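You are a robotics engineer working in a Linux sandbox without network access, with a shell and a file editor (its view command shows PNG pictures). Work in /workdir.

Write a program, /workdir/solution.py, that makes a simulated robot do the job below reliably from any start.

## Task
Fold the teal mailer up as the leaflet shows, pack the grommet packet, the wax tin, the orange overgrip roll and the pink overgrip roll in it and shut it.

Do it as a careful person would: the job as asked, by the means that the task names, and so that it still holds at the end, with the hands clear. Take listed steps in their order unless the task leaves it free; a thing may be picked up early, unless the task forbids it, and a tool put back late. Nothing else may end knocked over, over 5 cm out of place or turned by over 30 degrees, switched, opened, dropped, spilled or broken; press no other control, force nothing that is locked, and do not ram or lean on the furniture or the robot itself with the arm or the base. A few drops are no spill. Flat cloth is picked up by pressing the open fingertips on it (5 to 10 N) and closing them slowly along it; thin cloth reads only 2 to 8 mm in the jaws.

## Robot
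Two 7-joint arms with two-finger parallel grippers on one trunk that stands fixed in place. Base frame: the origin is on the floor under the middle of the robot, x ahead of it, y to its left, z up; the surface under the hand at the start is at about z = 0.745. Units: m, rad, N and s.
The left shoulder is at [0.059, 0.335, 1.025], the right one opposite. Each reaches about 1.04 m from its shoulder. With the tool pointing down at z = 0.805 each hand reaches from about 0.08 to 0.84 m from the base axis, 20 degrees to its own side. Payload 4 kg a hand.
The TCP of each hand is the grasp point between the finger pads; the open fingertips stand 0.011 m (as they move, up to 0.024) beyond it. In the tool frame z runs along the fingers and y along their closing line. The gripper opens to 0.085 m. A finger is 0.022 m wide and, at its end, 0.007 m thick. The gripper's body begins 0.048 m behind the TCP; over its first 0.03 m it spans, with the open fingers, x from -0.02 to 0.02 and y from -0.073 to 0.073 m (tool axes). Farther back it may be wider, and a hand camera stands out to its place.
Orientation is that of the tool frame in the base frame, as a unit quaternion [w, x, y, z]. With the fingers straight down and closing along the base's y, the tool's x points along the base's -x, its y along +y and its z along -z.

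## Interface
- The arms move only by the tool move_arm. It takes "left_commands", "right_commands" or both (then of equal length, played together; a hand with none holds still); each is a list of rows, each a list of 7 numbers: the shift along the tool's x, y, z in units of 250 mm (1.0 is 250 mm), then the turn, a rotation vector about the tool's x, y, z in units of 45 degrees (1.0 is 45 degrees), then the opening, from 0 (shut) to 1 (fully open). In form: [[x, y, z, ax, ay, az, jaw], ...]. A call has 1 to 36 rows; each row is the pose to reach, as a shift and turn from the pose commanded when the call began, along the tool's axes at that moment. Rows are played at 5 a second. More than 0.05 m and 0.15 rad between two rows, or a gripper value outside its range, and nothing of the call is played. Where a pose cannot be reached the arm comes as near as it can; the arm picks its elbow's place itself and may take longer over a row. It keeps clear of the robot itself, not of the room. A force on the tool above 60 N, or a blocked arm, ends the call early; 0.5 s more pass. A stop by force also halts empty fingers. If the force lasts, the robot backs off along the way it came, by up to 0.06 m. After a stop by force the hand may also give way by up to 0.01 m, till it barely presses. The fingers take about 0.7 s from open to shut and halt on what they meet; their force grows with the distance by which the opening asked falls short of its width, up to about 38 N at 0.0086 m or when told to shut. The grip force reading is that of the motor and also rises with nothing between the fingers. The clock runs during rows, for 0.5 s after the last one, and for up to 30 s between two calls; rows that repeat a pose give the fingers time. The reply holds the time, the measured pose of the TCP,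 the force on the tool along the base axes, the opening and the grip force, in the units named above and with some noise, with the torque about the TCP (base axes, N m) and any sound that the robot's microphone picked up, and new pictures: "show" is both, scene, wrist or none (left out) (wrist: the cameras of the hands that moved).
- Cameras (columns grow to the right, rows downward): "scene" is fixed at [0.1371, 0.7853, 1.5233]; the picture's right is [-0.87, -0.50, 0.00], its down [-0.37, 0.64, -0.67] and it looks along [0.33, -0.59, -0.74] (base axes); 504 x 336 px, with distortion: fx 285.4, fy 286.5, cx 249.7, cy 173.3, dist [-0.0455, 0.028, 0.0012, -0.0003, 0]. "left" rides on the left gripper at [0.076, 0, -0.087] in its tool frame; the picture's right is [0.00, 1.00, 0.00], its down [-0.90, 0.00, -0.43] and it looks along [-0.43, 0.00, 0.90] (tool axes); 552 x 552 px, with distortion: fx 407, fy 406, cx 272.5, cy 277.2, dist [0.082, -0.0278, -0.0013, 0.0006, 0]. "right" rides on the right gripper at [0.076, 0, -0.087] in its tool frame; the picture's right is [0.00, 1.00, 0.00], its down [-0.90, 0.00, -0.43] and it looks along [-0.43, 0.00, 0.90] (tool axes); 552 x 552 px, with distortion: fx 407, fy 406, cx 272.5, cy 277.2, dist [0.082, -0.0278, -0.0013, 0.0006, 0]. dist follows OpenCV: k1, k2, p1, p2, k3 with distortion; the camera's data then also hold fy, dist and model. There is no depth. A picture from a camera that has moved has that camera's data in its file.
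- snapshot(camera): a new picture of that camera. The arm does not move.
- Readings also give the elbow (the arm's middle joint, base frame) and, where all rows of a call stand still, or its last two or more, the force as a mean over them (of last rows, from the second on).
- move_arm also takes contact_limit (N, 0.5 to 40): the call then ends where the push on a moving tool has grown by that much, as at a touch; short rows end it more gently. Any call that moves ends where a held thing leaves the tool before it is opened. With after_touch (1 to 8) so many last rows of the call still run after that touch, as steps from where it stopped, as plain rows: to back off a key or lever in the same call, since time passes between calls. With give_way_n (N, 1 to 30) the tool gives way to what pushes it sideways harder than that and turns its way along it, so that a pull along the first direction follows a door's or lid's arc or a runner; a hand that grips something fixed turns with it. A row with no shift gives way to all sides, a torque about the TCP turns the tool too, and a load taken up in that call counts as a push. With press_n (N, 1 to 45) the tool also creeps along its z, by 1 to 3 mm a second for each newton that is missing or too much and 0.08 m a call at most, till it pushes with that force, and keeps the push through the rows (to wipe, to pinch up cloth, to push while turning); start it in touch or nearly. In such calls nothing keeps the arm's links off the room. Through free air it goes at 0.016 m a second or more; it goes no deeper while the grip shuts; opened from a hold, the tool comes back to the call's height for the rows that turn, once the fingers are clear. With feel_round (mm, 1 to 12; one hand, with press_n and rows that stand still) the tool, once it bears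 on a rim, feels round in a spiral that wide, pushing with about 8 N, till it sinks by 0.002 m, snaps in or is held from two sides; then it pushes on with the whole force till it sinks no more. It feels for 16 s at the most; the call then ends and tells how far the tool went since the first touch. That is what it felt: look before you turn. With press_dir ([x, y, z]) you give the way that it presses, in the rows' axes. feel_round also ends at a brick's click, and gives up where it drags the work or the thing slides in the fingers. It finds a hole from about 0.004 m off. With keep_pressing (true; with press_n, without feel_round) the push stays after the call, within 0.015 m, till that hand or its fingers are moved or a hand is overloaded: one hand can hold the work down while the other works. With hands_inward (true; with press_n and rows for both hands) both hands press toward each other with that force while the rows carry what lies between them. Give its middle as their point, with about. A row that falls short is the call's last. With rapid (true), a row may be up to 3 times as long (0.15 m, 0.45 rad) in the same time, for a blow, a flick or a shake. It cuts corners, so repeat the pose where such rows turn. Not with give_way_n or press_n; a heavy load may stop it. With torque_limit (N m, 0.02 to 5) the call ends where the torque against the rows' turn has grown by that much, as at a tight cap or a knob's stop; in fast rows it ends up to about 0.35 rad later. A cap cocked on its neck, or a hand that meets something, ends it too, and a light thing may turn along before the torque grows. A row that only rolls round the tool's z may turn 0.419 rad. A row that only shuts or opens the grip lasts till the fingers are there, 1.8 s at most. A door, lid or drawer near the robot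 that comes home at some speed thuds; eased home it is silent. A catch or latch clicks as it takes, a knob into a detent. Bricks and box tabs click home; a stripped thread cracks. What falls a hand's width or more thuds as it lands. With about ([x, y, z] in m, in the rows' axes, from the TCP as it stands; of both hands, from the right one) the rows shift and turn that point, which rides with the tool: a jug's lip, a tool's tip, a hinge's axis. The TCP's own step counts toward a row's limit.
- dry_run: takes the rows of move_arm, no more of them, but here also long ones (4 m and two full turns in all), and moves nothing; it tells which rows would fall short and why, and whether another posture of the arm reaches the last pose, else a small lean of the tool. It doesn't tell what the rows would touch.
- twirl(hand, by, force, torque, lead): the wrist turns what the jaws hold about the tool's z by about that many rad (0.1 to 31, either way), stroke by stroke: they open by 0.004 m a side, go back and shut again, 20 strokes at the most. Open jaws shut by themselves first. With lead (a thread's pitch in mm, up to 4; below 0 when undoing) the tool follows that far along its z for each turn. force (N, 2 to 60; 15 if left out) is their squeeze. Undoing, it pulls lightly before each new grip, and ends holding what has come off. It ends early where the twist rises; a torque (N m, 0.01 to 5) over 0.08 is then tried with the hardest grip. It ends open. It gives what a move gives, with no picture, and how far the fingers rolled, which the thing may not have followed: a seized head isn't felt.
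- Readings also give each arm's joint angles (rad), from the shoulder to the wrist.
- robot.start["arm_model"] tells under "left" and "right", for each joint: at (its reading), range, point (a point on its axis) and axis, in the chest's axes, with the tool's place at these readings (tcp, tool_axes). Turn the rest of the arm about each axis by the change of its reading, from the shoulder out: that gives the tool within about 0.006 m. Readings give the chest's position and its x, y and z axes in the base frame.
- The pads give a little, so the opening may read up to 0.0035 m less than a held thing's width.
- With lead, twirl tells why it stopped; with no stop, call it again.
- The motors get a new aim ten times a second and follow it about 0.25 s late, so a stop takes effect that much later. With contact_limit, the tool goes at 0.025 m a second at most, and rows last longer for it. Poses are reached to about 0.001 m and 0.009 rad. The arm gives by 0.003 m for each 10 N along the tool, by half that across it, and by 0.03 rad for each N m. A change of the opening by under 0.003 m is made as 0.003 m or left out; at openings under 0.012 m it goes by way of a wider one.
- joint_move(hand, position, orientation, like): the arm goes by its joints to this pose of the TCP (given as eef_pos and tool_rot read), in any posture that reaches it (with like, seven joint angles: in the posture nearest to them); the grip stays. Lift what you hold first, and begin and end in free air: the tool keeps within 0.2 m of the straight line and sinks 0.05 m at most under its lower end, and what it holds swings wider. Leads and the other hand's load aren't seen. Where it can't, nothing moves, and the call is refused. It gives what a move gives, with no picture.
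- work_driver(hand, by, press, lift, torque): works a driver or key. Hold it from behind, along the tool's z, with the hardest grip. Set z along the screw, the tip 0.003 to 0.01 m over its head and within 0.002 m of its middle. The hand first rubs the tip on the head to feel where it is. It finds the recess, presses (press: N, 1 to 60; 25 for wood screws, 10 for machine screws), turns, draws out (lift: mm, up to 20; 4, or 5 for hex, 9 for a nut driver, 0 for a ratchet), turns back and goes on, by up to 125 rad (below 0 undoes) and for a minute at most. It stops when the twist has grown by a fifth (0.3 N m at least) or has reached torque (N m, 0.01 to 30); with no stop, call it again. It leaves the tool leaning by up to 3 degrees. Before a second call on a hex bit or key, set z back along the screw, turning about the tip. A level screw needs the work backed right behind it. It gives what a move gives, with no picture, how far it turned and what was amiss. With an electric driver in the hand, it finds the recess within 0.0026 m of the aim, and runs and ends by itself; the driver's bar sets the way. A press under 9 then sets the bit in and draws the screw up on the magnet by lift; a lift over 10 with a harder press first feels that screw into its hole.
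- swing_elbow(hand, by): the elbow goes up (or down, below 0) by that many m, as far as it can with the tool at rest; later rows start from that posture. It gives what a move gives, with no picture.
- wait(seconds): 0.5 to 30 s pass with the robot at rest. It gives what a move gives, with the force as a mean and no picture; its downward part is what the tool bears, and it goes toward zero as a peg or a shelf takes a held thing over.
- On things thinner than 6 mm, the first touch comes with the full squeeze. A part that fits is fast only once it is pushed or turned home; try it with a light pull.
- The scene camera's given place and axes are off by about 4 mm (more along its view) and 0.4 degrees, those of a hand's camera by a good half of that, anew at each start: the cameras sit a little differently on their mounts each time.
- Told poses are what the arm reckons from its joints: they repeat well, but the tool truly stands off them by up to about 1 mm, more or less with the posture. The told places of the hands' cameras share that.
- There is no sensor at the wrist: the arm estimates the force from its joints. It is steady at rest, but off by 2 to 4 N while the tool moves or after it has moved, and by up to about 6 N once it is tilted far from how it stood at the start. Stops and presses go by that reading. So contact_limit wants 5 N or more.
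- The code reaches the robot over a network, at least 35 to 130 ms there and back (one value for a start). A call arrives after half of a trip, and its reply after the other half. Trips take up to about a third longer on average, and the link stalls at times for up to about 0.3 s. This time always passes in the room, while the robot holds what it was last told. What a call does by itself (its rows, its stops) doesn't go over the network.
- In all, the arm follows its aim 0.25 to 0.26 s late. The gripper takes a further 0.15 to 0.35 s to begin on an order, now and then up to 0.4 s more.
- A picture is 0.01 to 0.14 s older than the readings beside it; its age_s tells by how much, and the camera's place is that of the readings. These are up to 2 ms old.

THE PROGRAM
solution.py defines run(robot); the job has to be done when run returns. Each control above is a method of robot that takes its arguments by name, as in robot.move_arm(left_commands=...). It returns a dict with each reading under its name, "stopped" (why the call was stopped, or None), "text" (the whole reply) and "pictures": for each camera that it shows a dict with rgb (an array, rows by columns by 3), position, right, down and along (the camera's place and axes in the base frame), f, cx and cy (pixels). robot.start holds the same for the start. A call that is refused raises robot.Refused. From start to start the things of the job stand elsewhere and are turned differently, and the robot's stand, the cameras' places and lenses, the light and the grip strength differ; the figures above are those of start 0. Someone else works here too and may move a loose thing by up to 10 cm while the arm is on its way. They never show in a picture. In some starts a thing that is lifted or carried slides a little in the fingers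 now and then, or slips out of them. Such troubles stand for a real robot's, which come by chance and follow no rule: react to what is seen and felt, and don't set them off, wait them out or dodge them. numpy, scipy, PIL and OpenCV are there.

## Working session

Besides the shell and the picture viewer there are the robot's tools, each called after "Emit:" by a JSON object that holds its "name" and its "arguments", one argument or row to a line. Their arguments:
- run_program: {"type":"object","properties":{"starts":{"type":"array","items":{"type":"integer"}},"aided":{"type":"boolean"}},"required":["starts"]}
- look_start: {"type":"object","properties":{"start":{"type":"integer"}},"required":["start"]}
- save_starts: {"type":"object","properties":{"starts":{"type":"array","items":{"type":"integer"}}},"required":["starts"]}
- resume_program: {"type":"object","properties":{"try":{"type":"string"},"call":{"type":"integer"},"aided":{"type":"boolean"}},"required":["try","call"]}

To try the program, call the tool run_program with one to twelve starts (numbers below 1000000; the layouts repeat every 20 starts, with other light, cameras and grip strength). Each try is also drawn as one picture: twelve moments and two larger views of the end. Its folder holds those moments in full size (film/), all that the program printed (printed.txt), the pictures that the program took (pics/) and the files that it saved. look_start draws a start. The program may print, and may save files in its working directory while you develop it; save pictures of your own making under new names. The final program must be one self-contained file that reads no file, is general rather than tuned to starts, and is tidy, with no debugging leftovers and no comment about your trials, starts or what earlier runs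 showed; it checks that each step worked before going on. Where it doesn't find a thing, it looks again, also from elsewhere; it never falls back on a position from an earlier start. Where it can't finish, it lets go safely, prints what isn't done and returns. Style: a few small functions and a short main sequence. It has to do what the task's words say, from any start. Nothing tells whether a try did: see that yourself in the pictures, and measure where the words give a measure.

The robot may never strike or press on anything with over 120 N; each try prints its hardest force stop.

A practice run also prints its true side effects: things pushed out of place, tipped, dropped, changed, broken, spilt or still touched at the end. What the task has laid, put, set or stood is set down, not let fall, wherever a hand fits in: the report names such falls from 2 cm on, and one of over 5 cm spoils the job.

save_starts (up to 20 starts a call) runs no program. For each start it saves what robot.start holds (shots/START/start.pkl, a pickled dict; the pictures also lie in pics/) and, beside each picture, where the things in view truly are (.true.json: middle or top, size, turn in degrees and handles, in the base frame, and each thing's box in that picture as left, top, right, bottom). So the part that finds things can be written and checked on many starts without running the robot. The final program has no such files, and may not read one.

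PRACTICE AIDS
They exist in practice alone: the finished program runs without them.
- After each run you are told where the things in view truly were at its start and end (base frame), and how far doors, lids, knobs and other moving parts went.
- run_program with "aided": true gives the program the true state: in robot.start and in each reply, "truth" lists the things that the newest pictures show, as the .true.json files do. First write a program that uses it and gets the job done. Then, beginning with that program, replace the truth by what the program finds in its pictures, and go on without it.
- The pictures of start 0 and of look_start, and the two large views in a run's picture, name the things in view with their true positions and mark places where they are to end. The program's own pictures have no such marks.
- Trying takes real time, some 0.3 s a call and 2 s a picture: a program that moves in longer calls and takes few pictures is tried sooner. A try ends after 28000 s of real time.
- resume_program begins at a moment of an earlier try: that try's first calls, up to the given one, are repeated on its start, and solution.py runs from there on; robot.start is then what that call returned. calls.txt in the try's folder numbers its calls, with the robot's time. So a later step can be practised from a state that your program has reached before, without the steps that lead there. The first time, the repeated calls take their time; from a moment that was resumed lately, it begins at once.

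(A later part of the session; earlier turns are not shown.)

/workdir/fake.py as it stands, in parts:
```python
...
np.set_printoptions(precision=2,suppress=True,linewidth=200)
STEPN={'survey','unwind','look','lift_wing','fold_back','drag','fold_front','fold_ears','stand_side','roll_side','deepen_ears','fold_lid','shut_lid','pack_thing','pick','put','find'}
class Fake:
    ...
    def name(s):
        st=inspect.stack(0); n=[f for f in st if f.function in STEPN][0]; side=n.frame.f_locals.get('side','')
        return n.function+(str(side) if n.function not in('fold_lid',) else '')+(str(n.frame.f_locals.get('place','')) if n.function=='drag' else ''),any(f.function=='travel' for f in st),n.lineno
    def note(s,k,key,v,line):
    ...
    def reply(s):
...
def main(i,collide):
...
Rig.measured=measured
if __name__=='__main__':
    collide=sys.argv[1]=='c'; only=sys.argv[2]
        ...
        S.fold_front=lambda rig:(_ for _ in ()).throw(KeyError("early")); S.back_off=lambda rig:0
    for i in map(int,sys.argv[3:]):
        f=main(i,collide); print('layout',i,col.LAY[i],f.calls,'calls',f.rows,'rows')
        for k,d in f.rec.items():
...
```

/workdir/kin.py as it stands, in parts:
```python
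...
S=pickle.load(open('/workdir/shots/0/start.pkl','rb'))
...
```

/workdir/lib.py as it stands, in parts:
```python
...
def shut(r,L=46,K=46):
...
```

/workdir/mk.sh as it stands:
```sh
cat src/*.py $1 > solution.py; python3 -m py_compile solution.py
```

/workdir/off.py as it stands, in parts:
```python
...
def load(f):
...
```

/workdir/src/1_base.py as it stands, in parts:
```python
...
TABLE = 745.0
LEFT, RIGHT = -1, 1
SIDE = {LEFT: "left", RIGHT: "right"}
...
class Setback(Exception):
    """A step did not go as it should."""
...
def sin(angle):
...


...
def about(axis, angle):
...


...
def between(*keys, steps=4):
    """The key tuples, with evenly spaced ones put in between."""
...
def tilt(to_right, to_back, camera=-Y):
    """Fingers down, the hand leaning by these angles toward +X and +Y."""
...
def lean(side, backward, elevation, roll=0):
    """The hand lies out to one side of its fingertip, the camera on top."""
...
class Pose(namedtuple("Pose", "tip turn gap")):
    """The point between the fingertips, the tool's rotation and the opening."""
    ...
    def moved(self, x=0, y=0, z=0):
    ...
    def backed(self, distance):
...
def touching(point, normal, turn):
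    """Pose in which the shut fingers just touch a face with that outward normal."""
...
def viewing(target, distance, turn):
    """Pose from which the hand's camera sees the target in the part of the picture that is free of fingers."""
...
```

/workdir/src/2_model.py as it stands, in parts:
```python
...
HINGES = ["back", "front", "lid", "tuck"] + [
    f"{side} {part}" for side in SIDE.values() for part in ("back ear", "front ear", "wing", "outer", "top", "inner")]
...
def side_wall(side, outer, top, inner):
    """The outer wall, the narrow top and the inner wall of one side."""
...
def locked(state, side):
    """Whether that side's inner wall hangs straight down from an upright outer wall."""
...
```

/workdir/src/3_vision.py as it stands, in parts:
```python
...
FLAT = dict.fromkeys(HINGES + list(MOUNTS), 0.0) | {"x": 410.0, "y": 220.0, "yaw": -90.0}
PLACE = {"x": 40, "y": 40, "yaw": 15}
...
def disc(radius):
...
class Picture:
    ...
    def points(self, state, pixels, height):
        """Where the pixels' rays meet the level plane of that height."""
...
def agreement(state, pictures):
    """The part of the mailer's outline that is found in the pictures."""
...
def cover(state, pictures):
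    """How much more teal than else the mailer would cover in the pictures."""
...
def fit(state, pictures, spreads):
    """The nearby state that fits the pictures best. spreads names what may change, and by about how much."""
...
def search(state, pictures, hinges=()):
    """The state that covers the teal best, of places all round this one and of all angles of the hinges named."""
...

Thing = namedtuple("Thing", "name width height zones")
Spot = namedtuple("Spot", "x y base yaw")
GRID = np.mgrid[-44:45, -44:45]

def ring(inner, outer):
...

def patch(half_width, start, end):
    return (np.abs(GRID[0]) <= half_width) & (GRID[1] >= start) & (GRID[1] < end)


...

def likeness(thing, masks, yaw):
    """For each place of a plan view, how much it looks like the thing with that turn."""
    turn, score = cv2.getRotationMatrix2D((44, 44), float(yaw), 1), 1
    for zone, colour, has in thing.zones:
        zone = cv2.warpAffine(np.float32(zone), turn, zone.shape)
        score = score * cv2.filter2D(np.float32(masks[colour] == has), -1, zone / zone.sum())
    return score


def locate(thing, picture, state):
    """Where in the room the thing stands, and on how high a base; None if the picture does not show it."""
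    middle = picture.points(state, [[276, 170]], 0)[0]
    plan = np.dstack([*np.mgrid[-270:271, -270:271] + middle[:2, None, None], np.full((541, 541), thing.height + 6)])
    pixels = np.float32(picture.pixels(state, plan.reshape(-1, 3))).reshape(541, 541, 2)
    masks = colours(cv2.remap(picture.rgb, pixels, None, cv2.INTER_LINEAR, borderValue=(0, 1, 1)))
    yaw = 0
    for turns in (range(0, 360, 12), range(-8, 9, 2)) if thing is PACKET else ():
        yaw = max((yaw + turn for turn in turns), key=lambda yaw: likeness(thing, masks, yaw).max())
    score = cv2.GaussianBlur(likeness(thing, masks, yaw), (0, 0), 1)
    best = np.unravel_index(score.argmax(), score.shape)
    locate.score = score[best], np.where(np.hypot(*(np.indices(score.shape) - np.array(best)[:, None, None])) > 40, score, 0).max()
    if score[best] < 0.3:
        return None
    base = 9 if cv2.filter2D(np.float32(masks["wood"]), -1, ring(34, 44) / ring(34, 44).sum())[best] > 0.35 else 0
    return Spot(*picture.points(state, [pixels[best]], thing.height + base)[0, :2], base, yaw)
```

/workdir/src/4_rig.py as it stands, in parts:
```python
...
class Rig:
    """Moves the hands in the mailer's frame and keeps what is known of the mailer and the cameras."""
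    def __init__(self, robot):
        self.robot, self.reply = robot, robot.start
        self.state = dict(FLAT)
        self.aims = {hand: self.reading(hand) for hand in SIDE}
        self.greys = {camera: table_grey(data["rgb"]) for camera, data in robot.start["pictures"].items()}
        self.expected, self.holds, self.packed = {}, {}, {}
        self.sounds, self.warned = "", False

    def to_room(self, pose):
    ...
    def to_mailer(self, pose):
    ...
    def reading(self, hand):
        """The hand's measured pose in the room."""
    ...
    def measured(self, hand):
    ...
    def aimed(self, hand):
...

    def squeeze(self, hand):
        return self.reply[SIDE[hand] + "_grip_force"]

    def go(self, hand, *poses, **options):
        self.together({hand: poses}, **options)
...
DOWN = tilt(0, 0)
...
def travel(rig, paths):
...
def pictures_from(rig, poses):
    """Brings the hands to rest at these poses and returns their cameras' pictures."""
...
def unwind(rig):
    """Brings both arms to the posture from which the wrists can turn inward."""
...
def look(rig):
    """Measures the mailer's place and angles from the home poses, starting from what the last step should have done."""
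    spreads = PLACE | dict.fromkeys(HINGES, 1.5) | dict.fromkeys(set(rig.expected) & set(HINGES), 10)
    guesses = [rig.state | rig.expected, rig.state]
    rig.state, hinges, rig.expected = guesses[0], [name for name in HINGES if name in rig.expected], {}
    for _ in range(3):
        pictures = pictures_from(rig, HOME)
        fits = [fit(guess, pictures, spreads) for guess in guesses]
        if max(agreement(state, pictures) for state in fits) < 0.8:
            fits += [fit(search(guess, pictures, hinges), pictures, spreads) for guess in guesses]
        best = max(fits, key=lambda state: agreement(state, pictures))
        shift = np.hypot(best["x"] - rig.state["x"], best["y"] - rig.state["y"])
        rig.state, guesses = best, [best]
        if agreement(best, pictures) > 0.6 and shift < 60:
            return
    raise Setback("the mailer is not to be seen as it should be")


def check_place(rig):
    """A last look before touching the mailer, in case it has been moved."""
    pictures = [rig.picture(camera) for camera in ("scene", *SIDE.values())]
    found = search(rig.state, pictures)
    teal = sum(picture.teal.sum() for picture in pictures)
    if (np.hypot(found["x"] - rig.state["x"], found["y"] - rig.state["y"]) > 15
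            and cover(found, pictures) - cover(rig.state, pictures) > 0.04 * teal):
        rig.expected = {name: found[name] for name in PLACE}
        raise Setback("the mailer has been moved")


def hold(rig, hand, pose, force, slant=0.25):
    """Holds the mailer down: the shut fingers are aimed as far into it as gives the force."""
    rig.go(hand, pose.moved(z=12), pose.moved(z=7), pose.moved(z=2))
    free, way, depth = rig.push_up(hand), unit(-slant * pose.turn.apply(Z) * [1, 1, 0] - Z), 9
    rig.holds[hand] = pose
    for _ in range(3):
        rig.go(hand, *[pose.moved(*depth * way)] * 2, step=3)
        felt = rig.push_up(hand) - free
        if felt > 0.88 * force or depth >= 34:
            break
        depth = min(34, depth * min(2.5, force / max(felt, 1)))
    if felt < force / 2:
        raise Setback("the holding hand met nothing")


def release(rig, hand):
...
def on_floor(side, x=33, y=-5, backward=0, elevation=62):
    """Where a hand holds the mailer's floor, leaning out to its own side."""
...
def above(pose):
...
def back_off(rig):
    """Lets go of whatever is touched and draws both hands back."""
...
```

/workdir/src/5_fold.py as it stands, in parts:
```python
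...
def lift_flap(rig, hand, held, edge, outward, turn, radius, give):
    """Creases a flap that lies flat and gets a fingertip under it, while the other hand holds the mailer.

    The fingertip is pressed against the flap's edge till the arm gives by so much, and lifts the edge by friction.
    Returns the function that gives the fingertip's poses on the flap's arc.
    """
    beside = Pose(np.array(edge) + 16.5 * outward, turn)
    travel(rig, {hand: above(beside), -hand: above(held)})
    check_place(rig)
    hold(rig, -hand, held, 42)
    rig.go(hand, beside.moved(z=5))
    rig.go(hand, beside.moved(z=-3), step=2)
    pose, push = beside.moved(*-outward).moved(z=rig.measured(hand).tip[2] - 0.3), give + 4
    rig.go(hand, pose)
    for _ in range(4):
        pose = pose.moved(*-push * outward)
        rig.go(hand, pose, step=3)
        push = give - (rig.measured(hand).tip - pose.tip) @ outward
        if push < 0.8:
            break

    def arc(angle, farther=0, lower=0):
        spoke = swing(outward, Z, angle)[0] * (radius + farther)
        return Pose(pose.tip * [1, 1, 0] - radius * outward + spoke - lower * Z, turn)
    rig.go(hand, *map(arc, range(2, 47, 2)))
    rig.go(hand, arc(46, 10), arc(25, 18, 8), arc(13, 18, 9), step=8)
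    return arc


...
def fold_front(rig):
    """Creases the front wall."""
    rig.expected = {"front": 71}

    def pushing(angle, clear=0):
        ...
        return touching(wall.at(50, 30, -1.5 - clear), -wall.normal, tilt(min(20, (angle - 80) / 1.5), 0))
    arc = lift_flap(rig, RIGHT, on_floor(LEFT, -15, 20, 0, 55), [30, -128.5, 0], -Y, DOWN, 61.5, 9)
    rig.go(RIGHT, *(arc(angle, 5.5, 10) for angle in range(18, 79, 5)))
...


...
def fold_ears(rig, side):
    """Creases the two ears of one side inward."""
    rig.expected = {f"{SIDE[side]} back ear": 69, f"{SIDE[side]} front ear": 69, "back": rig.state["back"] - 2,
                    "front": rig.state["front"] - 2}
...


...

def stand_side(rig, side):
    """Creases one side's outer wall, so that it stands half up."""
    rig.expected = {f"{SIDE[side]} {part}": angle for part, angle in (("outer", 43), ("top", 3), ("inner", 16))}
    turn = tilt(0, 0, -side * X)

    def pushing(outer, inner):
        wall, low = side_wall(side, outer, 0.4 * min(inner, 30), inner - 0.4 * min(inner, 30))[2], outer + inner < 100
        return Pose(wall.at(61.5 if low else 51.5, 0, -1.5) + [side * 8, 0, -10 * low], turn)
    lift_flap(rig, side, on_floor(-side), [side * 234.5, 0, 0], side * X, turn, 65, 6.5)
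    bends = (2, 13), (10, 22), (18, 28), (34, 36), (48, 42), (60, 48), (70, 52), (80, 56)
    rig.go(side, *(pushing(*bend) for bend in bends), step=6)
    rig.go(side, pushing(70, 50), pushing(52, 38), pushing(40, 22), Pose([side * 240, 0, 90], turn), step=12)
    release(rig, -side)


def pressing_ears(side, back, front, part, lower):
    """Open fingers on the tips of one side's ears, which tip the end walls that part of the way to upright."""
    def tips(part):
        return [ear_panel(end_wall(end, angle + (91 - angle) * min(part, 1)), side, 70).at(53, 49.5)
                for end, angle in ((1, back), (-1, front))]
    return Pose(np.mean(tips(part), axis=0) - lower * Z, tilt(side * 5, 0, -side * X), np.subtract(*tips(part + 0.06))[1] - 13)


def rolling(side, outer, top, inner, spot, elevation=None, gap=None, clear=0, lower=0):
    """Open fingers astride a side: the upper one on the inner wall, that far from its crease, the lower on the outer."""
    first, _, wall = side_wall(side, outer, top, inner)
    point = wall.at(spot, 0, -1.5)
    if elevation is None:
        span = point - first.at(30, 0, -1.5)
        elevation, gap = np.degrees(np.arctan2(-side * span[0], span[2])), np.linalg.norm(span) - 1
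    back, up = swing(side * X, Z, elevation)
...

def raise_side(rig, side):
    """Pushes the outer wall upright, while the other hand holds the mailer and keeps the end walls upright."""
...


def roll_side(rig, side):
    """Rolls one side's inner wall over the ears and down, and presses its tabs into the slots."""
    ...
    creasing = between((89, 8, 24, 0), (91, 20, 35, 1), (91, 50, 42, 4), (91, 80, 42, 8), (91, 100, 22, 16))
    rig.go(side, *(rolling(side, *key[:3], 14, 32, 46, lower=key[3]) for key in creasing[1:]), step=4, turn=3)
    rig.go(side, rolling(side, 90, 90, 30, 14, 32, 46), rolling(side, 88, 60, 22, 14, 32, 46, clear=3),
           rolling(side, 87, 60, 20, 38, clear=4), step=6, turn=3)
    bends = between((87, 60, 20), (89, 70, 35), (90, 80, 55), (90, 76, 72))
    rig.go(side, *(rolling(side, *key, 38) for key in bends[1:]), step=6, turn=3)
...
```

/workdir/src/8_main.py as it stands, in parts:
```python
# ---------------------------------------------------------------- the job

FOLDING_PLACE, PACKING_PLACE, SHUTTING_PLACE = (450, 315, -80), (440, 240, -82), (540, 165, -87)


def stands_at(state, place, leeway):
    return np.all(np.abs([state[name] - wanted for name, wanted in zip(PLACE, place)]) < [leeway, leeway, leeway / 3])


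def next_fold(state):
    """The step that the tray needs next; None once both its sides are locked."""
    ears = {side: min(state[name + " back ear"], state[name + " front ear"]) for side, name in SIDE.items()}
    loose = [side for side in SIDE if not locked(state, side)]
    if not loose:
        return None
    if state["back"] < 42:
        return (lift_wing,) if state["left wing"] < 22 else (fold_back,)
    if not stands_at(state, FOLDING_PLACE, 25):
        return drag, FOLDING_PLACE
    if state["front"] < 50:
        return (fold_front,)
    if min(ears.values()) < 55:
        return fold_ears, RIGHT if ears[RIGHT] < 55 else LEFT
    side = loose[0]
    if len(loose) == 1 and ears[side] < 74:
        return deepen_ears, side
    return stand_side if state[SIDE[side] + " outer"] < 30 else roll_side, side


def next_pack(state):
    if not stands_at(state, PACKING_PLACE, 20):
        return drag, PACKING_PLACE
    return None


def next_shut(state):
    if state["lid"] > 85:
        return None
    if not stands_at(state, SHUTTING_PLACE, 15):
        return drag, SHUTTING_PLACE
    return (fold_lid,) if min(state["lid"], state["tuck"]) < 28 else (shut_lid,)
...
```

View /workdir/v/a.png

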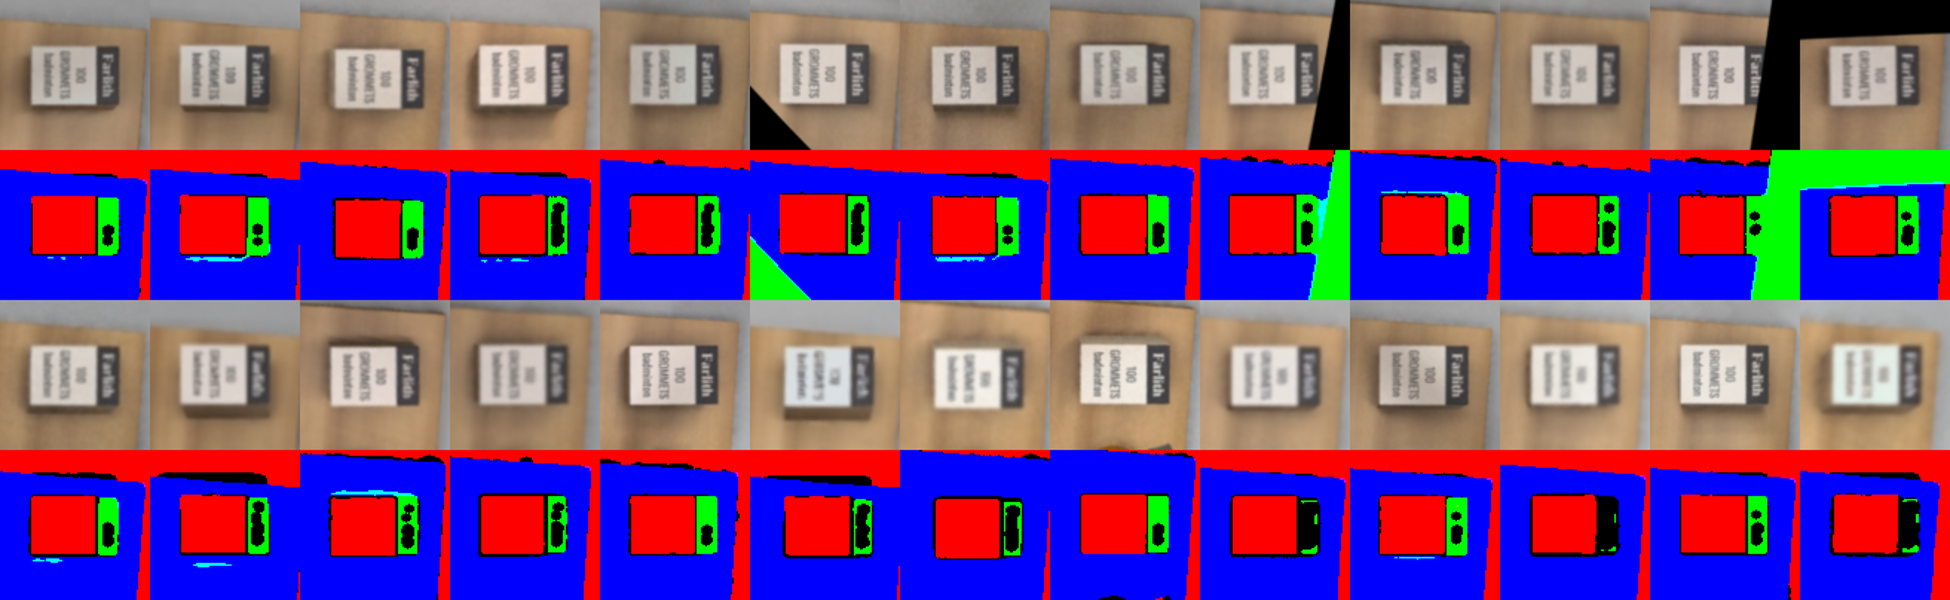

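```bash
cd /workdir && python3 - <<'EOF'
p='src/3_vision.py'; s=open(p).read()
a=s.index('def patch('); b=s.index('def likeness')
s=s[:a]+'''def patch(left, right, start, end):
    return (GRID[0] >= left) & (GRID[0] <= right) & (GRID[1] >= start) & (GRID[1] <= end)


def roll(colour):
    return Thing(colour + " roll", 44, 26, [(ring(7.5, 22), colour, 1), (ring(0, 7), colour, 0), (ring(22, 27), colour, 0)])


# A thing is known by the zones of its top: each has a colour (1) or lacks it (0).
PACKET = Thing("grommet packet", 40, 22, [
    (patch(-19, 19, -29, 13), "cream", 1), (patch(-18, 18, 17, 28), "black", 1), (patch(-20, 20, -35, -31), "cream", 0),
    (patch(-25, -21, -30, 14), "cream", 0), (patch(21, 25, -30, 14), "cream", 0), (patch(-20, 20, 15, 28), "cream", 0)])
TIN = Thing("wax tin", 49, 21, [(ring(0, 20), "wine", 1), *((ring(21, 24.5) & (half > 8), "gold", 1) for half in (*GRID, *-GRID))])
THINGS = [PACKET, TIN, roll("orange"), roll("pink")]


def colours(rgb):
    """Masks of the colours that the things and their board have. Of a colour, only the lit upper faces count."""
    red, green, blue = np.moveaxis(rgb + 0.02, 2, 0)
    reddish, yellowish, light = (red - green) / (red + green), (green - blue) / (green + blue), rgb.max(2)

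    def lit(mask, part):
        return mask & (light > part * cv2.dilate(light * mask, np.ones((41, 41))))

    def unlettered(mask):
        return cv2.morphologyEx(np.uint8(mask), cv2.MORPH_CLOSE, disc(4)) > 0
    plain = (np.abs(reddish) < 0.08) & (np.abs(yellowish) < 0.09)
    return {"orange": lit((reddish > 0.2) & (yellowish > 0.22), 0.75), "pink": lit((reddish > 0.14) & (yellowish < -0.07), 0.75),
            "cream": unlettered(lit(plain & (light > 0.6), 0.84)), "black": unlettered(plain & ~lit(plain, 0.68)),
            "wine": (reddish > 0.01) & (yellowish > -0.08) & (yellowish < 0.06 + reddish / 6),
            "gold": (reddish > -0.06) & (yellowish > 0.04 + reddish / 3),
            "wood": (reddish > 0.05) & (reddish < 0.17) & (yellowish > 0.08)}


'''+s[b:]
open(p,'w').write(s)
EOF
sh mk.sh; python3 t6.py | cut -c1-75
```

```text
s0     g  0.40/0.09 (4,-3,b9,2)         w* 0.84/0.06 (1,-2,b9)           o 
s1     g* 0.89/0.41 (2,1,b9,1)          w* 0.81/0.07 (2,0,b9)            o*
s2     g* 0.87/0.41 (-0,-1,b9,-1)       w* 0.45/0.07 (-2,-1,b9)          o*
s3     g  0.22/0.10                     w  0.07/0.06                     o*
s4     g  0.24/0.14                     w  0.02/0.00                     o 
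s5     g* 0.87/0.43 (4,1,b9,0)          w* 0.87/0.08 (5,2,b9)            o*
s6     g* 0.87/0.07 (0,2,b9,0)          w* 0.88/0.07 (1,2,b9)            o 
s7     g* 0.88/0.08 (1,-3,b9,-1)        w* 0.83/0.07 (0,-3,b9)           o*
s8     g* 0.88/0.12 (0,0,b9,0)          w  0.08/0.07                     o 
s9     g  0.42/0.13 (371,-326,b0,108)   w  0.01/0.00                     o 
s10    g* 0.90/0.08 (1,4,b9,1)          w* 0.88/0.08 (3,5,b9)            o 
s11    g* 0.91/0.05 (-2,-2,b9,-1)       w* 0.87/0.07 (-2,-2,b9)          o*
s12    g* 0.88/0.07 (-3,-0,b9,0)        w* 0.82/0.07 (-2,-1,b9)          o*
s13    g* 0.90/0.05 (-0,1,b9,0)         w* 0.86/0.07 (0,1,b9)            o*
s14    g* 0.89/0.25 (1,-0,b9,-1)        w* 0.86/0.26 (1,-1,b9)           o 
s15    g* 0.89/0.05 (4,0,b9,0)          w* 0.50/0.07 (4,0,b9)            o*
s16    g* 0.86/0.04 (-3,-0,b9,1)        w* 0.89/0.07 (-3,1,b9)           o*
s17    g* 0.88/0.14 (1,-0,b9,0)         w* 0.89/0.07 (1,-0,b9)           o*
s18    g* 0.87/0.06 (0,4,b9,-1)         w* 0.87/0.07 (1,3,b9)            o*
s19    g* 0.89/0.11 (-2,-1,b9,1)        w* 0.86/0.07 (-1,-1,b9)          o*
v0.1   g* 0.89/0.03 (1,-4,b9,0)         w* 0.81/0.08 (2,-2,b9)           o*
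v0.7   g* 0.89/0.04 (1,-3,b9,0)         w* 0.89/0.12 (1,-2,b9)           o 
v2.1   g* 0.84/0.22 (-0,-3,b9,1)        w* 0.68/0.03 (-4,-3,b9)          o*
v2.7   g  0.33/0.21 (146,240,b0,15)     w* 0.78/0.06 (-0,-2,b9)          o 
v5.1   g* 0.88/0.04 (3,1,b9,0)          w* 0.80/0.05 (5,1,b9)            o*
v5.7   g* 0.83/0.05 (4,2,b9,-2)         w  0.12/0.08                     o*
v8.1   g* 0.87/0.05 (1,-0,b9,0)         w* 0.84/0.12 (-1,-1,b9)          o*
v8.7   g* 0.88/0.07 (-0,0,b9,0)         w* 0.67/0.24 (1,-0,b9)           o*
v14.1  g* 0.89/0.02 (1,0,b9,-1)         w* 0.88/0.28 (-0,-0,b9)          o*
v14.7  g* 0.87/0.07 (1,1,b9,1)          w* 0.74/0.31 (1,-1,b9)           o 
v17.1  g* 0.86/0.09 (1,-1,b9,-2)        w* 0.82/0.12 (1,-1,b9)           o*
v17.7  g  0.83/0.21 (1,-0,b9,0)         w* 0.87/0.26 (1,-1,b9)           o 
v18.1  g  0.10/0.01                     w* 0.76/0.14 (1,3,b9)            o 
v18.7  g  0.07/0.05                     w  0.12/0.09                     o 
2.617442670990439
```

```bash
cd /workdir && python3 - <<'EOF'
p='src/3_vision.py'; s=open(p).read()
s=s.replace('''Thing = namedtuple("Thing", "name width height zones")
Spot = namedtuple("Spot", "x y base yaw")
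''','''Thing = namedtuple("Thing", "name width height least zones")
''')
s=s.replace('''    return Thing(colour + " roll", 44, 26, [(ring(7.5, 22), colour, 1), (ring(0, 7), colour, 0), (ring(22, 27), colour, 0)])''',
'''    zones = [(ring(7.5, 22), colour, 1), (ring(0, 7), colour, 0), (ring(22, 27), colour, 0)]
    return Thing(colour + " overgrip roll", 44, 26, 0.5, zones)''')
s=s.replace('''each has a colour (1) or lacks it (0).''','''each has a colour (1) or lacks it (0). least is the likeness it needs.''')
s=s.replace('''Thing("grommet packet", 40, 22, [''','''Thing("grommet packet", 40, 22, 0.6, [''')
s=s.replace('''TIN = Thing("wax tin", 49, 21, [(ring(0, 20), "wine", 1), *((ring(21, 24.5) & (half > 8), "gold", 1) for half in (*GRID, *-GRID))])
THINGS = [PACKET, TIN, roll("orange"), roll("pink")]''','''TIN = Thing("wax tin", 49, 21, 0.4, [
    (ring(0, 20), "wine", 1), *((ring(21, 24.5) & (half > 8), "gold", 1) for half in (*GRID, *-GRID))])
THINGS = {thing.name: thing for thing in (PACKET, TIN, roll("orange"), roll("pink"))}''')
a=s.index('def locate(')
s=s[:a]+'''def locate(thing, picture, state, near=None):
    """The middle of the thing's underside and its turn, in the room; None if the picture does not show it."""
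    middle, half = picture.points(state, [[276, 190]], 0)[0], int(0.7 * picture.place[2])
    x, y = np.mgrid[-half:half, -half:half] + middle[:2, None, None]
    plan = np.column_stack([x.ravel(), y.ravel(), np.full(x.size, thing.height + 6)])
    pixels = np.float32(picture.pixels(state, plan)).reshape(*x.shape, 2)
    masks, yaw = colours(cv2.remap(picture.rgb, pixels, None, cv2.INTER_LINEAR)), 0
    for turns in (range(0, 360, 15), range(-8, 9, 2)) if thing is PACKET else ():
        yaw = max((yaw + turn for turn in turns), key=lambda yaw: likeness(thing, masks, yaw).max())
    score = cv2.GaussianBlur(likeness(thing, masks, yaw), (0, 0), 1)
    if near is not None:
        score[np.hypot(x - near[0], y - near[1]) < 12] *= 1.6
    best = np.unravel_index(score.argmax(), score.shape)
    if score[best] < thing.least:
        return None
    around = np.abs(np.hypot(x - x[best], y - y[best]) - 40) < 5
    base = 9 if masks["wood"][around].mean() > 0.35 else 0
    return Pose(picture.points(state, [pixels[best]], thing.height + base)[0] - thing.height * Z, about(Z, yaw))


'''
open(p,'w').write(s)

open('src/6_pack.py','w').write('''# ---------------------------------------------------------------- packing

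SLOTS = dict(zip(THINGS, [(-32, -19), (32, 27), (32, -27), (-32, 38)]))
LOOKOUTS = [(400, -180), (400, 20), (560, -200), (300, -300), (560, 0), (280, 0), (480, -400)]
OVER_MAILER = viewing([0, -25, 20], 400, DOWN).opened(60)
WATCHING = viewing([0, 20, 50], 430, tilt(-40, -12, X - 0.6 * Y))
RIGHT_SHOULDER = np.array([59, -335, 1025 - TABLE])


def sight(rig, thing, pose, near=None):
    """Where the right hand's camera sees the thing from that pose, or None."""
    picture, = pictures_from(rig, {RIGHT: pose})
    spot = locate(thing, picture, rig.state, near and rig.to_room(near).tip)
    return spot and rig.to_mailer(spot)


def find(rig, thing):
    """Looks for the thing from above, at one part of the table after another."""
    targets = [rig.to_mailer(Pose([x, y, 20], about(Z, -90) * DOWN)) for x, y in LOOKOUTS]
    poses = [viewing(target.tip, 400, target.turn).opened(60) for target in targets]
    for pose in poses[:2] + [OVER_MAILER] + poses[2:]:
        if spot := sight(rig, thing, pose):
            return spot
    raise Setback(f"the {thing.name} is not to be seen")


def inside(spot):
    return np.all(np.abs(spot.tip[:2]) < [93, 65])


def in_tray(x, y, gap=0):
    """A grip on the mailer's floor, leaning so that the hand clears both the front wall and the lid."""
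    return Pose([x, y, 13], tilt(0, -np.interp(y, [-43, -27, 38], [0, 3, 17])), gap)


def grips(rig, thing, spot):
    """The grips with which the right hand can take the thing where it stands, the handiest first."""
    gap, yaw = thing.width + 22, np.degrees(spot.turn.as_rotvec()[2])
    if inside(spot):
        fits = abs(spot.tip[0]) < 42 and (thing is not PACKET or abs(sin(yaw)) < 0.4)
        return [in_tray(*spot.tip[:2], gap - 10)] if fits else []
    turns = [(yaw + 165) % 180 - 165] if thing is PACKET else [-10, -55, -100, -145]
    poses = [Pose(spot.tip + 10 * Z, about(Z, turn) * in_tray(*SLOTS[thing.name]).turn, gap) for turn in turns]
    return [pose for pose in poses if 250 < np.linalg.norm(rig.to_room(pose.backed(334)).tip - RIGHT_SHOULDER) < 730]


def holds_thing(rig, thing):
    return thing.width - 10 < rig.measured(RIGHT).gap < thing.width + 4


def pick_up(rig, thing, spot):
    """Takes the thing, after a close look has shown that it is still there. Each new attempt comes from another side."""
    attempt, rig.attempts[thing.name] = rig.attempts[thing.name], rig.attempts[thing.name] + 1
    for _ in range(4):
        if not (choice := grips(rig, thing, spot)):
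            raise Setback(f"the {thing.name} is out of reach")
        grip = choice[attempt % len(choice)]
        last, spot = spot, sight(rig, thing, grip.backed(90), spot)
        if not spot:
            raise Setback(f"the {thing.name} is no longer where it was")
        if np.linalg.norm(spot.tip - last.tip) < 12:
            break
    choice = grips(rig, thing, spot) or [grip]
    grip = min(choice, key=lambda pose: (pose.turn.inv() * grip.turn).magnitude())
    rig.go(RIGHT, grip.backed(60), grip.backed(28))
    rig.go(RIGHT, grip, step=5, contact_limit=10)
    if rig.measured(RIGHT).tip[2] > grip.tip[2] + 4:
        raise Setback(f"something is in the way at the {thing.name}")
    rig.go(RIGHT, *[grip.opened(thing.width - 12)] * 2)
    if not holds_thing(rig, thing):
        raise Setback(f"the fingers missed the {thing.name}")


def follow_mailer(rig):
    """Takes note of the mailer's place if it has been moved."""
    pictures = [rig.picture("left")]
    found = fit(search(rig.state, pictures), pictures, PLACE)
    if agreement(found, pictures) > max(0.6, agreement(rig.state, pictures) + 0.25):
        rig.state = found


def set_down(rig, thing, pose):
    """Lowers the thing till it stands, and lets go."""
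    rig.go(RIGHT, pose.moved(z=-3), step=4, contact_limit=7)
    opened = rig.aimed(RIGHT).opened(thing.width + 7)
    rig.go(RIGHT, opened, opened)
    rig.go(RIGHT, opened.moved(z=30), Pose([*opened.tip[:2], 110], opened.turn, opened.gap), step=15)


def put_in(rig, thing):
    """Carries the thing to its slot, no higher than it must, and sets it down there."""
    held, slot = rig.aimed(RIGHT), in_tray(*SLOTS[thing.name], thing.width - 12)
    beside = Pose([175, slot.tip[1], 52], slot.turn, slot.gap)
    try:
        if inside(held):
            rig.go(RIGHT, held.moved(z=33), step=10)
        else:
            before = [Pose([side, -135, 52], held.turn, held.gap) for side in (held.tip[0], 175)] if held.tip[0] < 140 else []
            rig.go(RIGHT, Pose([*held.tip[:2], 52], held.turn, held.gap), *before, beside, step=18)
            follow_mailer(rig)
            rig.go(RIGHT, beside, beside.moved(-30, 0, 38), slot.moved(z=77), step=18)
        rig.go(RIGHT, slot.moved(z=33), step=15)
    except Setback:
        if holds_thing(rig, thing):
            here = rig.aimed(RIGHT)
            set_down(rig, thing, Pose([*here.tip[:2], 10], here.turn, slot.gap))
        raise
    set_down(rig, thing, slot)


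def pack(rig, name):
    """Puts one thing in its slot in the mailer and sees that it is there."""
    thing = THINGS[name]
    travel(rig, {LEFT: [WATCHING]})
    spot = find(rig, thing)
    for _ in range(3):
        if inside(spot) and not grips(rig, thing, spot):
            break
        pick_up(rig, thing, spot)
        put_in(rig, thing)
        spot = sight(rig, thing, OVER_MAILER, in_tray(*SLOTS[name]))
        if not spot or not inside(spot):
            raise Setback(f"the {name} is not in the mailer")
        if np.linalg.norm(spot.tip[:2] - SLOTS[name]) < 10:
            break
    rig.packed.add(name)


''')

p='src/4_rig.py'; s=open(p).read()
s=s.replace('''        self.expected, self.holds, self.packed = {}, {}, {}
''','''        self.expected, self.holds, self.packed, self.attempts = {}, {}, set(), Counter()
''')
s=s.replace('''    def squeeze(self, hand):
        return self.reply[SIDE[hand] + "_grip_force"]

''','''    def give(self, hand):
        """How far the arm has yielded to what the hand presses on."""
        return np.linalg.norm(self.reading(hand).tip - self.aims[hand].tip)

''')
a=s.index('def check_place'); b=s.index('def hold(')
s=s[:a]+'''def check_place(rig):
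    """A last look before touching the mailer, in case it has been moved. It never warns twice running."""
    pictures = [rig.picture(camera) for camera in ("scene", *SIDE.values())]
    found = search(rig.state, pictures)
    gain = (cover(found, pictures) - cover(rig.state, pictures)) / (1 + sum(picture.teal.sum() for picture in pictures))
    rig.warned = not rig.warned and gain > 0.05 and np.hypot(found["x"] - rig.state["x"], found["y"] - rig.state["y"]) > 15
    if rig.warned:
        rig.expected = {name: found[name] for name in PLACE}
        raise Setback("the mailer seems to have been moved")


'''+s[b:]
s=s.replace('''    spreads = PLACE | dict.fromkeys(HINGES, 1.5) | dict.fromkeys(set(rig.expected) & set(HINGES), 10)
    guesses = [rig.state | rig.expected, rig.state]
    rig.state, hinges, rig.expected = guesses[0], [name for name in HINGES if name in rig.expected], {}
''','''    hinges = [name for name in HINGES if name in rig.expected and "ear" not in name]
    spreads = PLACE | dict.fromkeys(HINGES, 1.5) | dict.fromkeys(hinges, 10)
    guesses = [rig.state | rig.expected, rig.state]
    rig.state, rig.expected = guesses[0], {}
''')
open(p,'w').write(s)

p='src/5_fold.py'; s=open(p).read()
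s=s.replace("hold(rig, -hand, held, 42)","hold(rig, -hand, held, 45)")
s=s.replace("-Y, DOWN, 61.5, 9)","-Y, DOWN, 61.5, 12)")
s=s.replace('''back ear": 69, f"{SIDE[side]} front ear": 69''','''back ear": 66, f"{SIDE[side]} front ear": 66''')
a=s.index('def stand_side'); b=s.index('def pressing_ears')
s=s[:a]+'''def stand_side(rig, side):
    """Creases one side's outer wall, so that it stands half up. Between leaning end walls it can go past upright."""
    farthest, rest = (89, 45) if locked(rig.state, -side) else (118, 57)
    rig.expected = {f"{SIDE[side]} {part}": angle for part, angle in (("outer", rest), ("top", 2), ("inner", 18))}
    turn = tilt(0, 0, -side * X)

    def lifting(outer, inner):
        wall = side_wall(side, outer, 0.4 * min(inner, 30), inner - 0.4 * min(inner, 30))[2]
        return Pose(wall.at(61.5, 0, -1.5) + [side * 8, 0, -10], turn)

    def pushing(angle, clear=0):
        wall = side_wall(side, angle, 0, 0)[0]
        return touching(wall.at(np.interp(angle, [30, 60], [57, 52]), 0, -1.5 - clear), -wall.normal,
                        lean(side, 0, np.interp(angle, [30, 118], [25, 45])))
    if rig.state[SIDE[side] + " outer"] < 18:
        lift_flap(rig, side, on_floor(-side), [side * 234.5, 0, 0], side * X, turn, 65, 6.5)
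        rig.go(side, *(lifting(*bend) for bend in ((2, 13), (10, 22), (18, 28), (34, 36), (48, 42), (57, 45))), step=6)
        rig.go(side, lifting(44, 36), lifting(28, 20), Pose([side * 245, 0, 75], turn), step=12)
    else:
        travel(rig, {side: [Pose([side * 260, 0, 150], turn)], -side: above(on_floor(-side))[:1]})
        travel(rig, {-side: above(on_floor(-side))})
        hold(rig, -side, on_floor(-side), 42)
    travel(rig, {side: [pushing(30).moved(side * 100, 0, 40), pushing(30).moved(side * 50, 0, 14)]})
    rig.go(side, *map(pushing, np.linspace(30, farthest, 18)), step=10)
    rig.go(side, *map(pushing, np.linspace(farthest, rest - 5, 8)), pushing(rest - 12, 8), step=12)
    travel(rig, {side: [pushing(rest - 12, 8).moved(side * 75, 0, 35), pushing(rest - 12, 8).moved(side * 85, 0, 130)]})
    release(rig, -side)


'''+s[b:]
s=s.replace("side, 70).at(53, 49.5)","side, 68).at(52, 50)")
a=s.index('def raise_side'); b=s.index('def roll_side')
s=s[:a]+'''def hold_by_ears(rig, side):
    """Holds the mailer down by the ears of one side, which also brings the end walls upright."""
    pressing = partial(pressing_ears, side, rig.state["back"], rig.state["front"])
    rig.go(side, pressing(0, -10), step=15)
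    rig.go(side, *(pressing(part, 2 + 3 * part) for part in np.linspace(0, 1, 18)), pressing(1, 19), step=3)
    rig.holds[side] = pressing(1, 0)
    if rig.give(side) < 6:
        raise Setback("the fingers missed the ears")


def raise_side(rig, side):
    """Pushes the outer wall upright, while the other hand holds the mailer."""
    keys = between((43, 3, 16, 28, 20), (62, 4, 19, 29, 28), (80, 5, 21, 30, 36), (89, 8, 24, 32, 46), steps=5)
    first = rolling(side, 43, 3, 16, 14, 28, 20, clear=12)
    approach = [first.moved(side * 65, 0, 70), first.moved(side * 40, 0, 22)]
    if locked(rig.state, -side):
        travel(rig, {side: approach, -side: above(on_floor(-side))})
        check_place(rig)
        hold(rig, -side, on_floor(-side), 42)
    else:
        waiting = pressing_ears(-side, rig.state["back"], rig.state["front"], 0, -30)
        travel(rig, {side: approach, -side: [waiting.moved(z=40), waiting]})
        check_place(rig)
        hold_by_ears(rig, -side)
    rig.go(side, first, step=15)
    rig.go(side, *(rolling(side, *key[:3], 14, *key[3:]) for key in keys), step=6, turn=3)


'''+s[b:]
s=s.replace('''for key in creasing[1:]), step=4, turn=3)
''','''for key in creasing[1:]), step=4, turn=3)
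    if rig.give(side) < 4:
        raise Setback("the fingers missed the side wall")
''')
open(p,'w').write(s)

open('src/8_main.py','w').write('''# ---------------------------------------------------------------- the job

FOLDING_PLACE, PACKING_PLACE, SHUTTING_PLACE = (450, 315, -80), (440, 240, -82), (540, 165, -87)


def at(rig, place, *step):
    """The step if the mailer stands about at the place for it, else the drag that brings it there."""
    there = np.all(np.abs([rig.state[name] - wanted for name, wanted in zip(PLACE, place)]) < [20, 20, 7])
    return step if there else (drag, place)


def least_ear(rig, side):
    return min(rig.state[f"{SIDE[side]} {end} ear"] for end in ("back", "front"))


def back_wall(rig):
    if rig.state["back"] < 45:
        return (lift_wing,) if rig.state["left wing"] < 22 else (fold_back,)


def front_wall(rig):
    if rig.state["front"] < 50:
        return at(rig, FOLDING_PLACE, fold_front)


def ears(rig):
    for side in (RIGHT, LEFT):
        if least_ear(rig, side) < 50:
            return at(rig, FOLDING_PLACE, fold_ears, side)


def side_walls(rig):
    for side in SIDE:
        if not locked(rig.state, side):
            outer, second = rig.state[SIDE[side] + " outer"], locked(rig.state, -side)
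            if second and outer < 15 and least_ear(rig, side) < 74:
                return at(rig, FOLDING_PLACE, deepen_ears, side)
            return at(rig, FOLDING_PLACE, stand_side if outer < (35 if second else 45) else roll_side, side)


def packing(rig):
    if waiting := [name for name in THINGS if name not in rig.packed]:
        return at(rig, PACKING_PLACE, pack, min(waiting, key=lambda name: rig.attempts[name] // 2))


def shutting(rig):
    if rig.state["lid"] < 85:
        return at(rig, SHUTTING_PLACE, fold_lid if min(rig.state["lid"], rig.state["tuck"]) < 28 else shut_lid)


def carry_out(rig, stage):
    """Does the steps that the stage asks for till it asks for none, and looks after each what came of it."""
    tries = Counter()
    while step := stage(rig):
        tries[step] += 1
        if tries[step] > 5:
            raise Setback(f"the step '{step[0].__name__}' does not work")
        try:
            step[0](rig, *step[1:])
        except Setback as setback:
            print(f"Setback in '{step[0].__name__}': {setback}.")
            back_off(rig)
        look(rig)


def run(robot):
    rig, stages = Rig(robot), [back_wall, front_wall, ears, side_walls, packing, shutting]
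    try:
        survey(rig)
        while stages:
            carry_out(rig, stages[0])
            stages.pop(0)
        print("The mailer is folded, packed and shut.")
    except (Setback, robot.Refused) as setback:
        back_off(rig)
        print(f"Not done: {', '.join(stage.__name__.replace('_', ' ') for stage in stages)} ({setback}).")


''')

s=open('fake.py').read()
s=s.replace("'pack_thing','pick','put','find'","'pick_up','put_in','find','pack'")
s=s.replace("if __name__=='__main__':","""Rig.give=lambda s,h:9; S.follow_mailer=lambda rig:0
import json
def fake_sight(rig,thing,pose,near=None):
    pictures_from(rig,{RIGHT:pose})
    if pose is S.OVER_MAILER: return Pose([*S.SLOTS[thing.name],0],Rotation.identity())
    t=[t for c in('scene','right') for t in json.load(open(f'shots/{LAYOUT}/pics/000_{c}.true.json'))['things'] if t['name']==thing.name][0]
    return rig.to_mailer(Pose([1000*t['centre'][0],1000*t['centre'][1],9],about(Z,t['yaw'] if thing is S.PACKET else 0)))
S.sight=fake_sight
if __name__=='__main__':""")
s=s.replace("        f=main(i,collide); print","        LAYOUT=i; f=main(i,collide); print")
s=s.replace("    for i in map(int","""    if only in('pack','sides'):
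        done=dict(back=90,front=90)|{n:90 for n in HINGES if n.split()[-1] in('ear','outer','top','inner')} if only=='pack' else dict(back=57,front=64)|{n:66 for n in HINGES if 'ear' in n}
        def survey(rig): unwind(rig); rig.state=FLAT|done|dict(zip(PLACE,S.PACKING_PLACE if only=='pack' else S.FOLDING_PLACE)); look(rig)
        S.survey=survey; S.shutting=lambda rig:None
        if only=='sides': S.packing=lambda rig:None
    for i in map(int""")
s=s.replace("return n.function+(str(side)","return n.function+str(getattr(n.frame.f_locals.get('thing'),'name',''))[:4]+(str(side)")
open('fake.py','w').write(s)
EOF
sh mk.sh && python3 fake.py c sides 10 && python3 fake.py c pack 10 && python3 fake.py k pack 0 1 2 3 4 5 6 7 8 9 11 12 13 14 15 16 17 18 19
```

```text
The mailer is folded, packed and shut.
layout 10 (0.416, 0.162, -86.0) 86 calls 758 rows
   look lj7 0.09@562, maxy -0.82@562
   stand_side-1 maxy -0.87@803
   roll_side-1 lj6 0.18@862, lj7 0.04@862, maxy -0.85@862, gap r link-rW 6.76@882
   stand_side1 gap l link-L 8.00@796
   roll_side1 hands 23.23@873, gap l link-L 8.00@862
Setback in 'pack': the fingers missed the grommet packet.Traceback (most recent call last):
  File "/workdir/solution.py", line 1150, in carry_out
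    step[0](rig, *step[1:])
    ~~~~~~~^^^^^^^^^^^^^^^^
  File "/workdir/solution.py", line 1003, in pack
    pick_up(rig, thing, spot)
    ~~~~~~~^^^^^^^^^^^^^^^^^^
  File "/workdir/solution.py", line 955, in pick_up
    raise Setback(f"the fingers missed the {thing.name}")
solution.Setback: the fingers missed the grommet packet

During handling of the above exception, another exception occurred:

Traceback (most recent call last):
  File "/workdir/fake.py", line 86, in <module>
    LAYOUT=i; f=main(i,collide); print('layout',i,col.LAY[i],f.calls,'calls',f.rows,'rows')
                ~~~~^^^^^^^^^^^
  File "/workdir/fake.py", line 58, in main
    S.run(f); return f
    ~~~~~^^^
  File "/workdir/solution.py", line 1162, in run
    carry_out(rig, stages[0])
    ~~~~~~~~~^^^^^^^^^^^^^^^^
  File "/workdir/solution.py", line 1153, in carry_out
    back_off(rig)
    ~~~~~~~~^^^^^
  File "/workdir/solution.py", line 631, in back_off
    rig.go(hand, goal, goal, step=15)
    ~~~~~~^^^^^^^^^^^^^^^^^^^^^^^^^^^
  File "/workdir/solution.py", line 464, in go
    self.together({hand: poses}, **options)
    ~~~~~~~~~~~~~^^^^^^^^^^^^^^^^^^^^^^^^^^
  File "/workdir/solution.py", line 478, in together
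    self.play({hand: poses[first:first + 36] for hand, poses in rows.items()}, **options)
    ~~~~~~~~~^^^^^^^^^^^^^^^^^^^^^^^^^^^^^^^^^^^^^^^^^^^^^^^^^^^^^^^^^^^^^^^^^^^^^^^^^^^^
  File "/workdir/solution.py", line 489, in play
    self.reply = self.robot.move_arm(**commands, **options)
                 ~~~~~~~~~~~~~~~~~~~^^^^^^^^^^^^^^^^^^^^^^^
  File "/workdir/fake.py", line 21, in move_arm
    C={h:c for h,c in(('left',left_commands),('right',right_commands)) if c}; nm,free,line=s.name(); base=dict(s.cmd); s.calls+=1
                                                                                           ~~~~~~^^
  File "/workdir/fake.py", line 15, in name
    st=inspect.stack(0); n=[f for f in st if f.function in STEPN][0]; side=n.frame.f_locals.get('side','')
                           ~~~~~~~~~~~~~~~~~~~~~~~~~~~~~~~~~~~~~~^^^
IndexError: list index out of range
```

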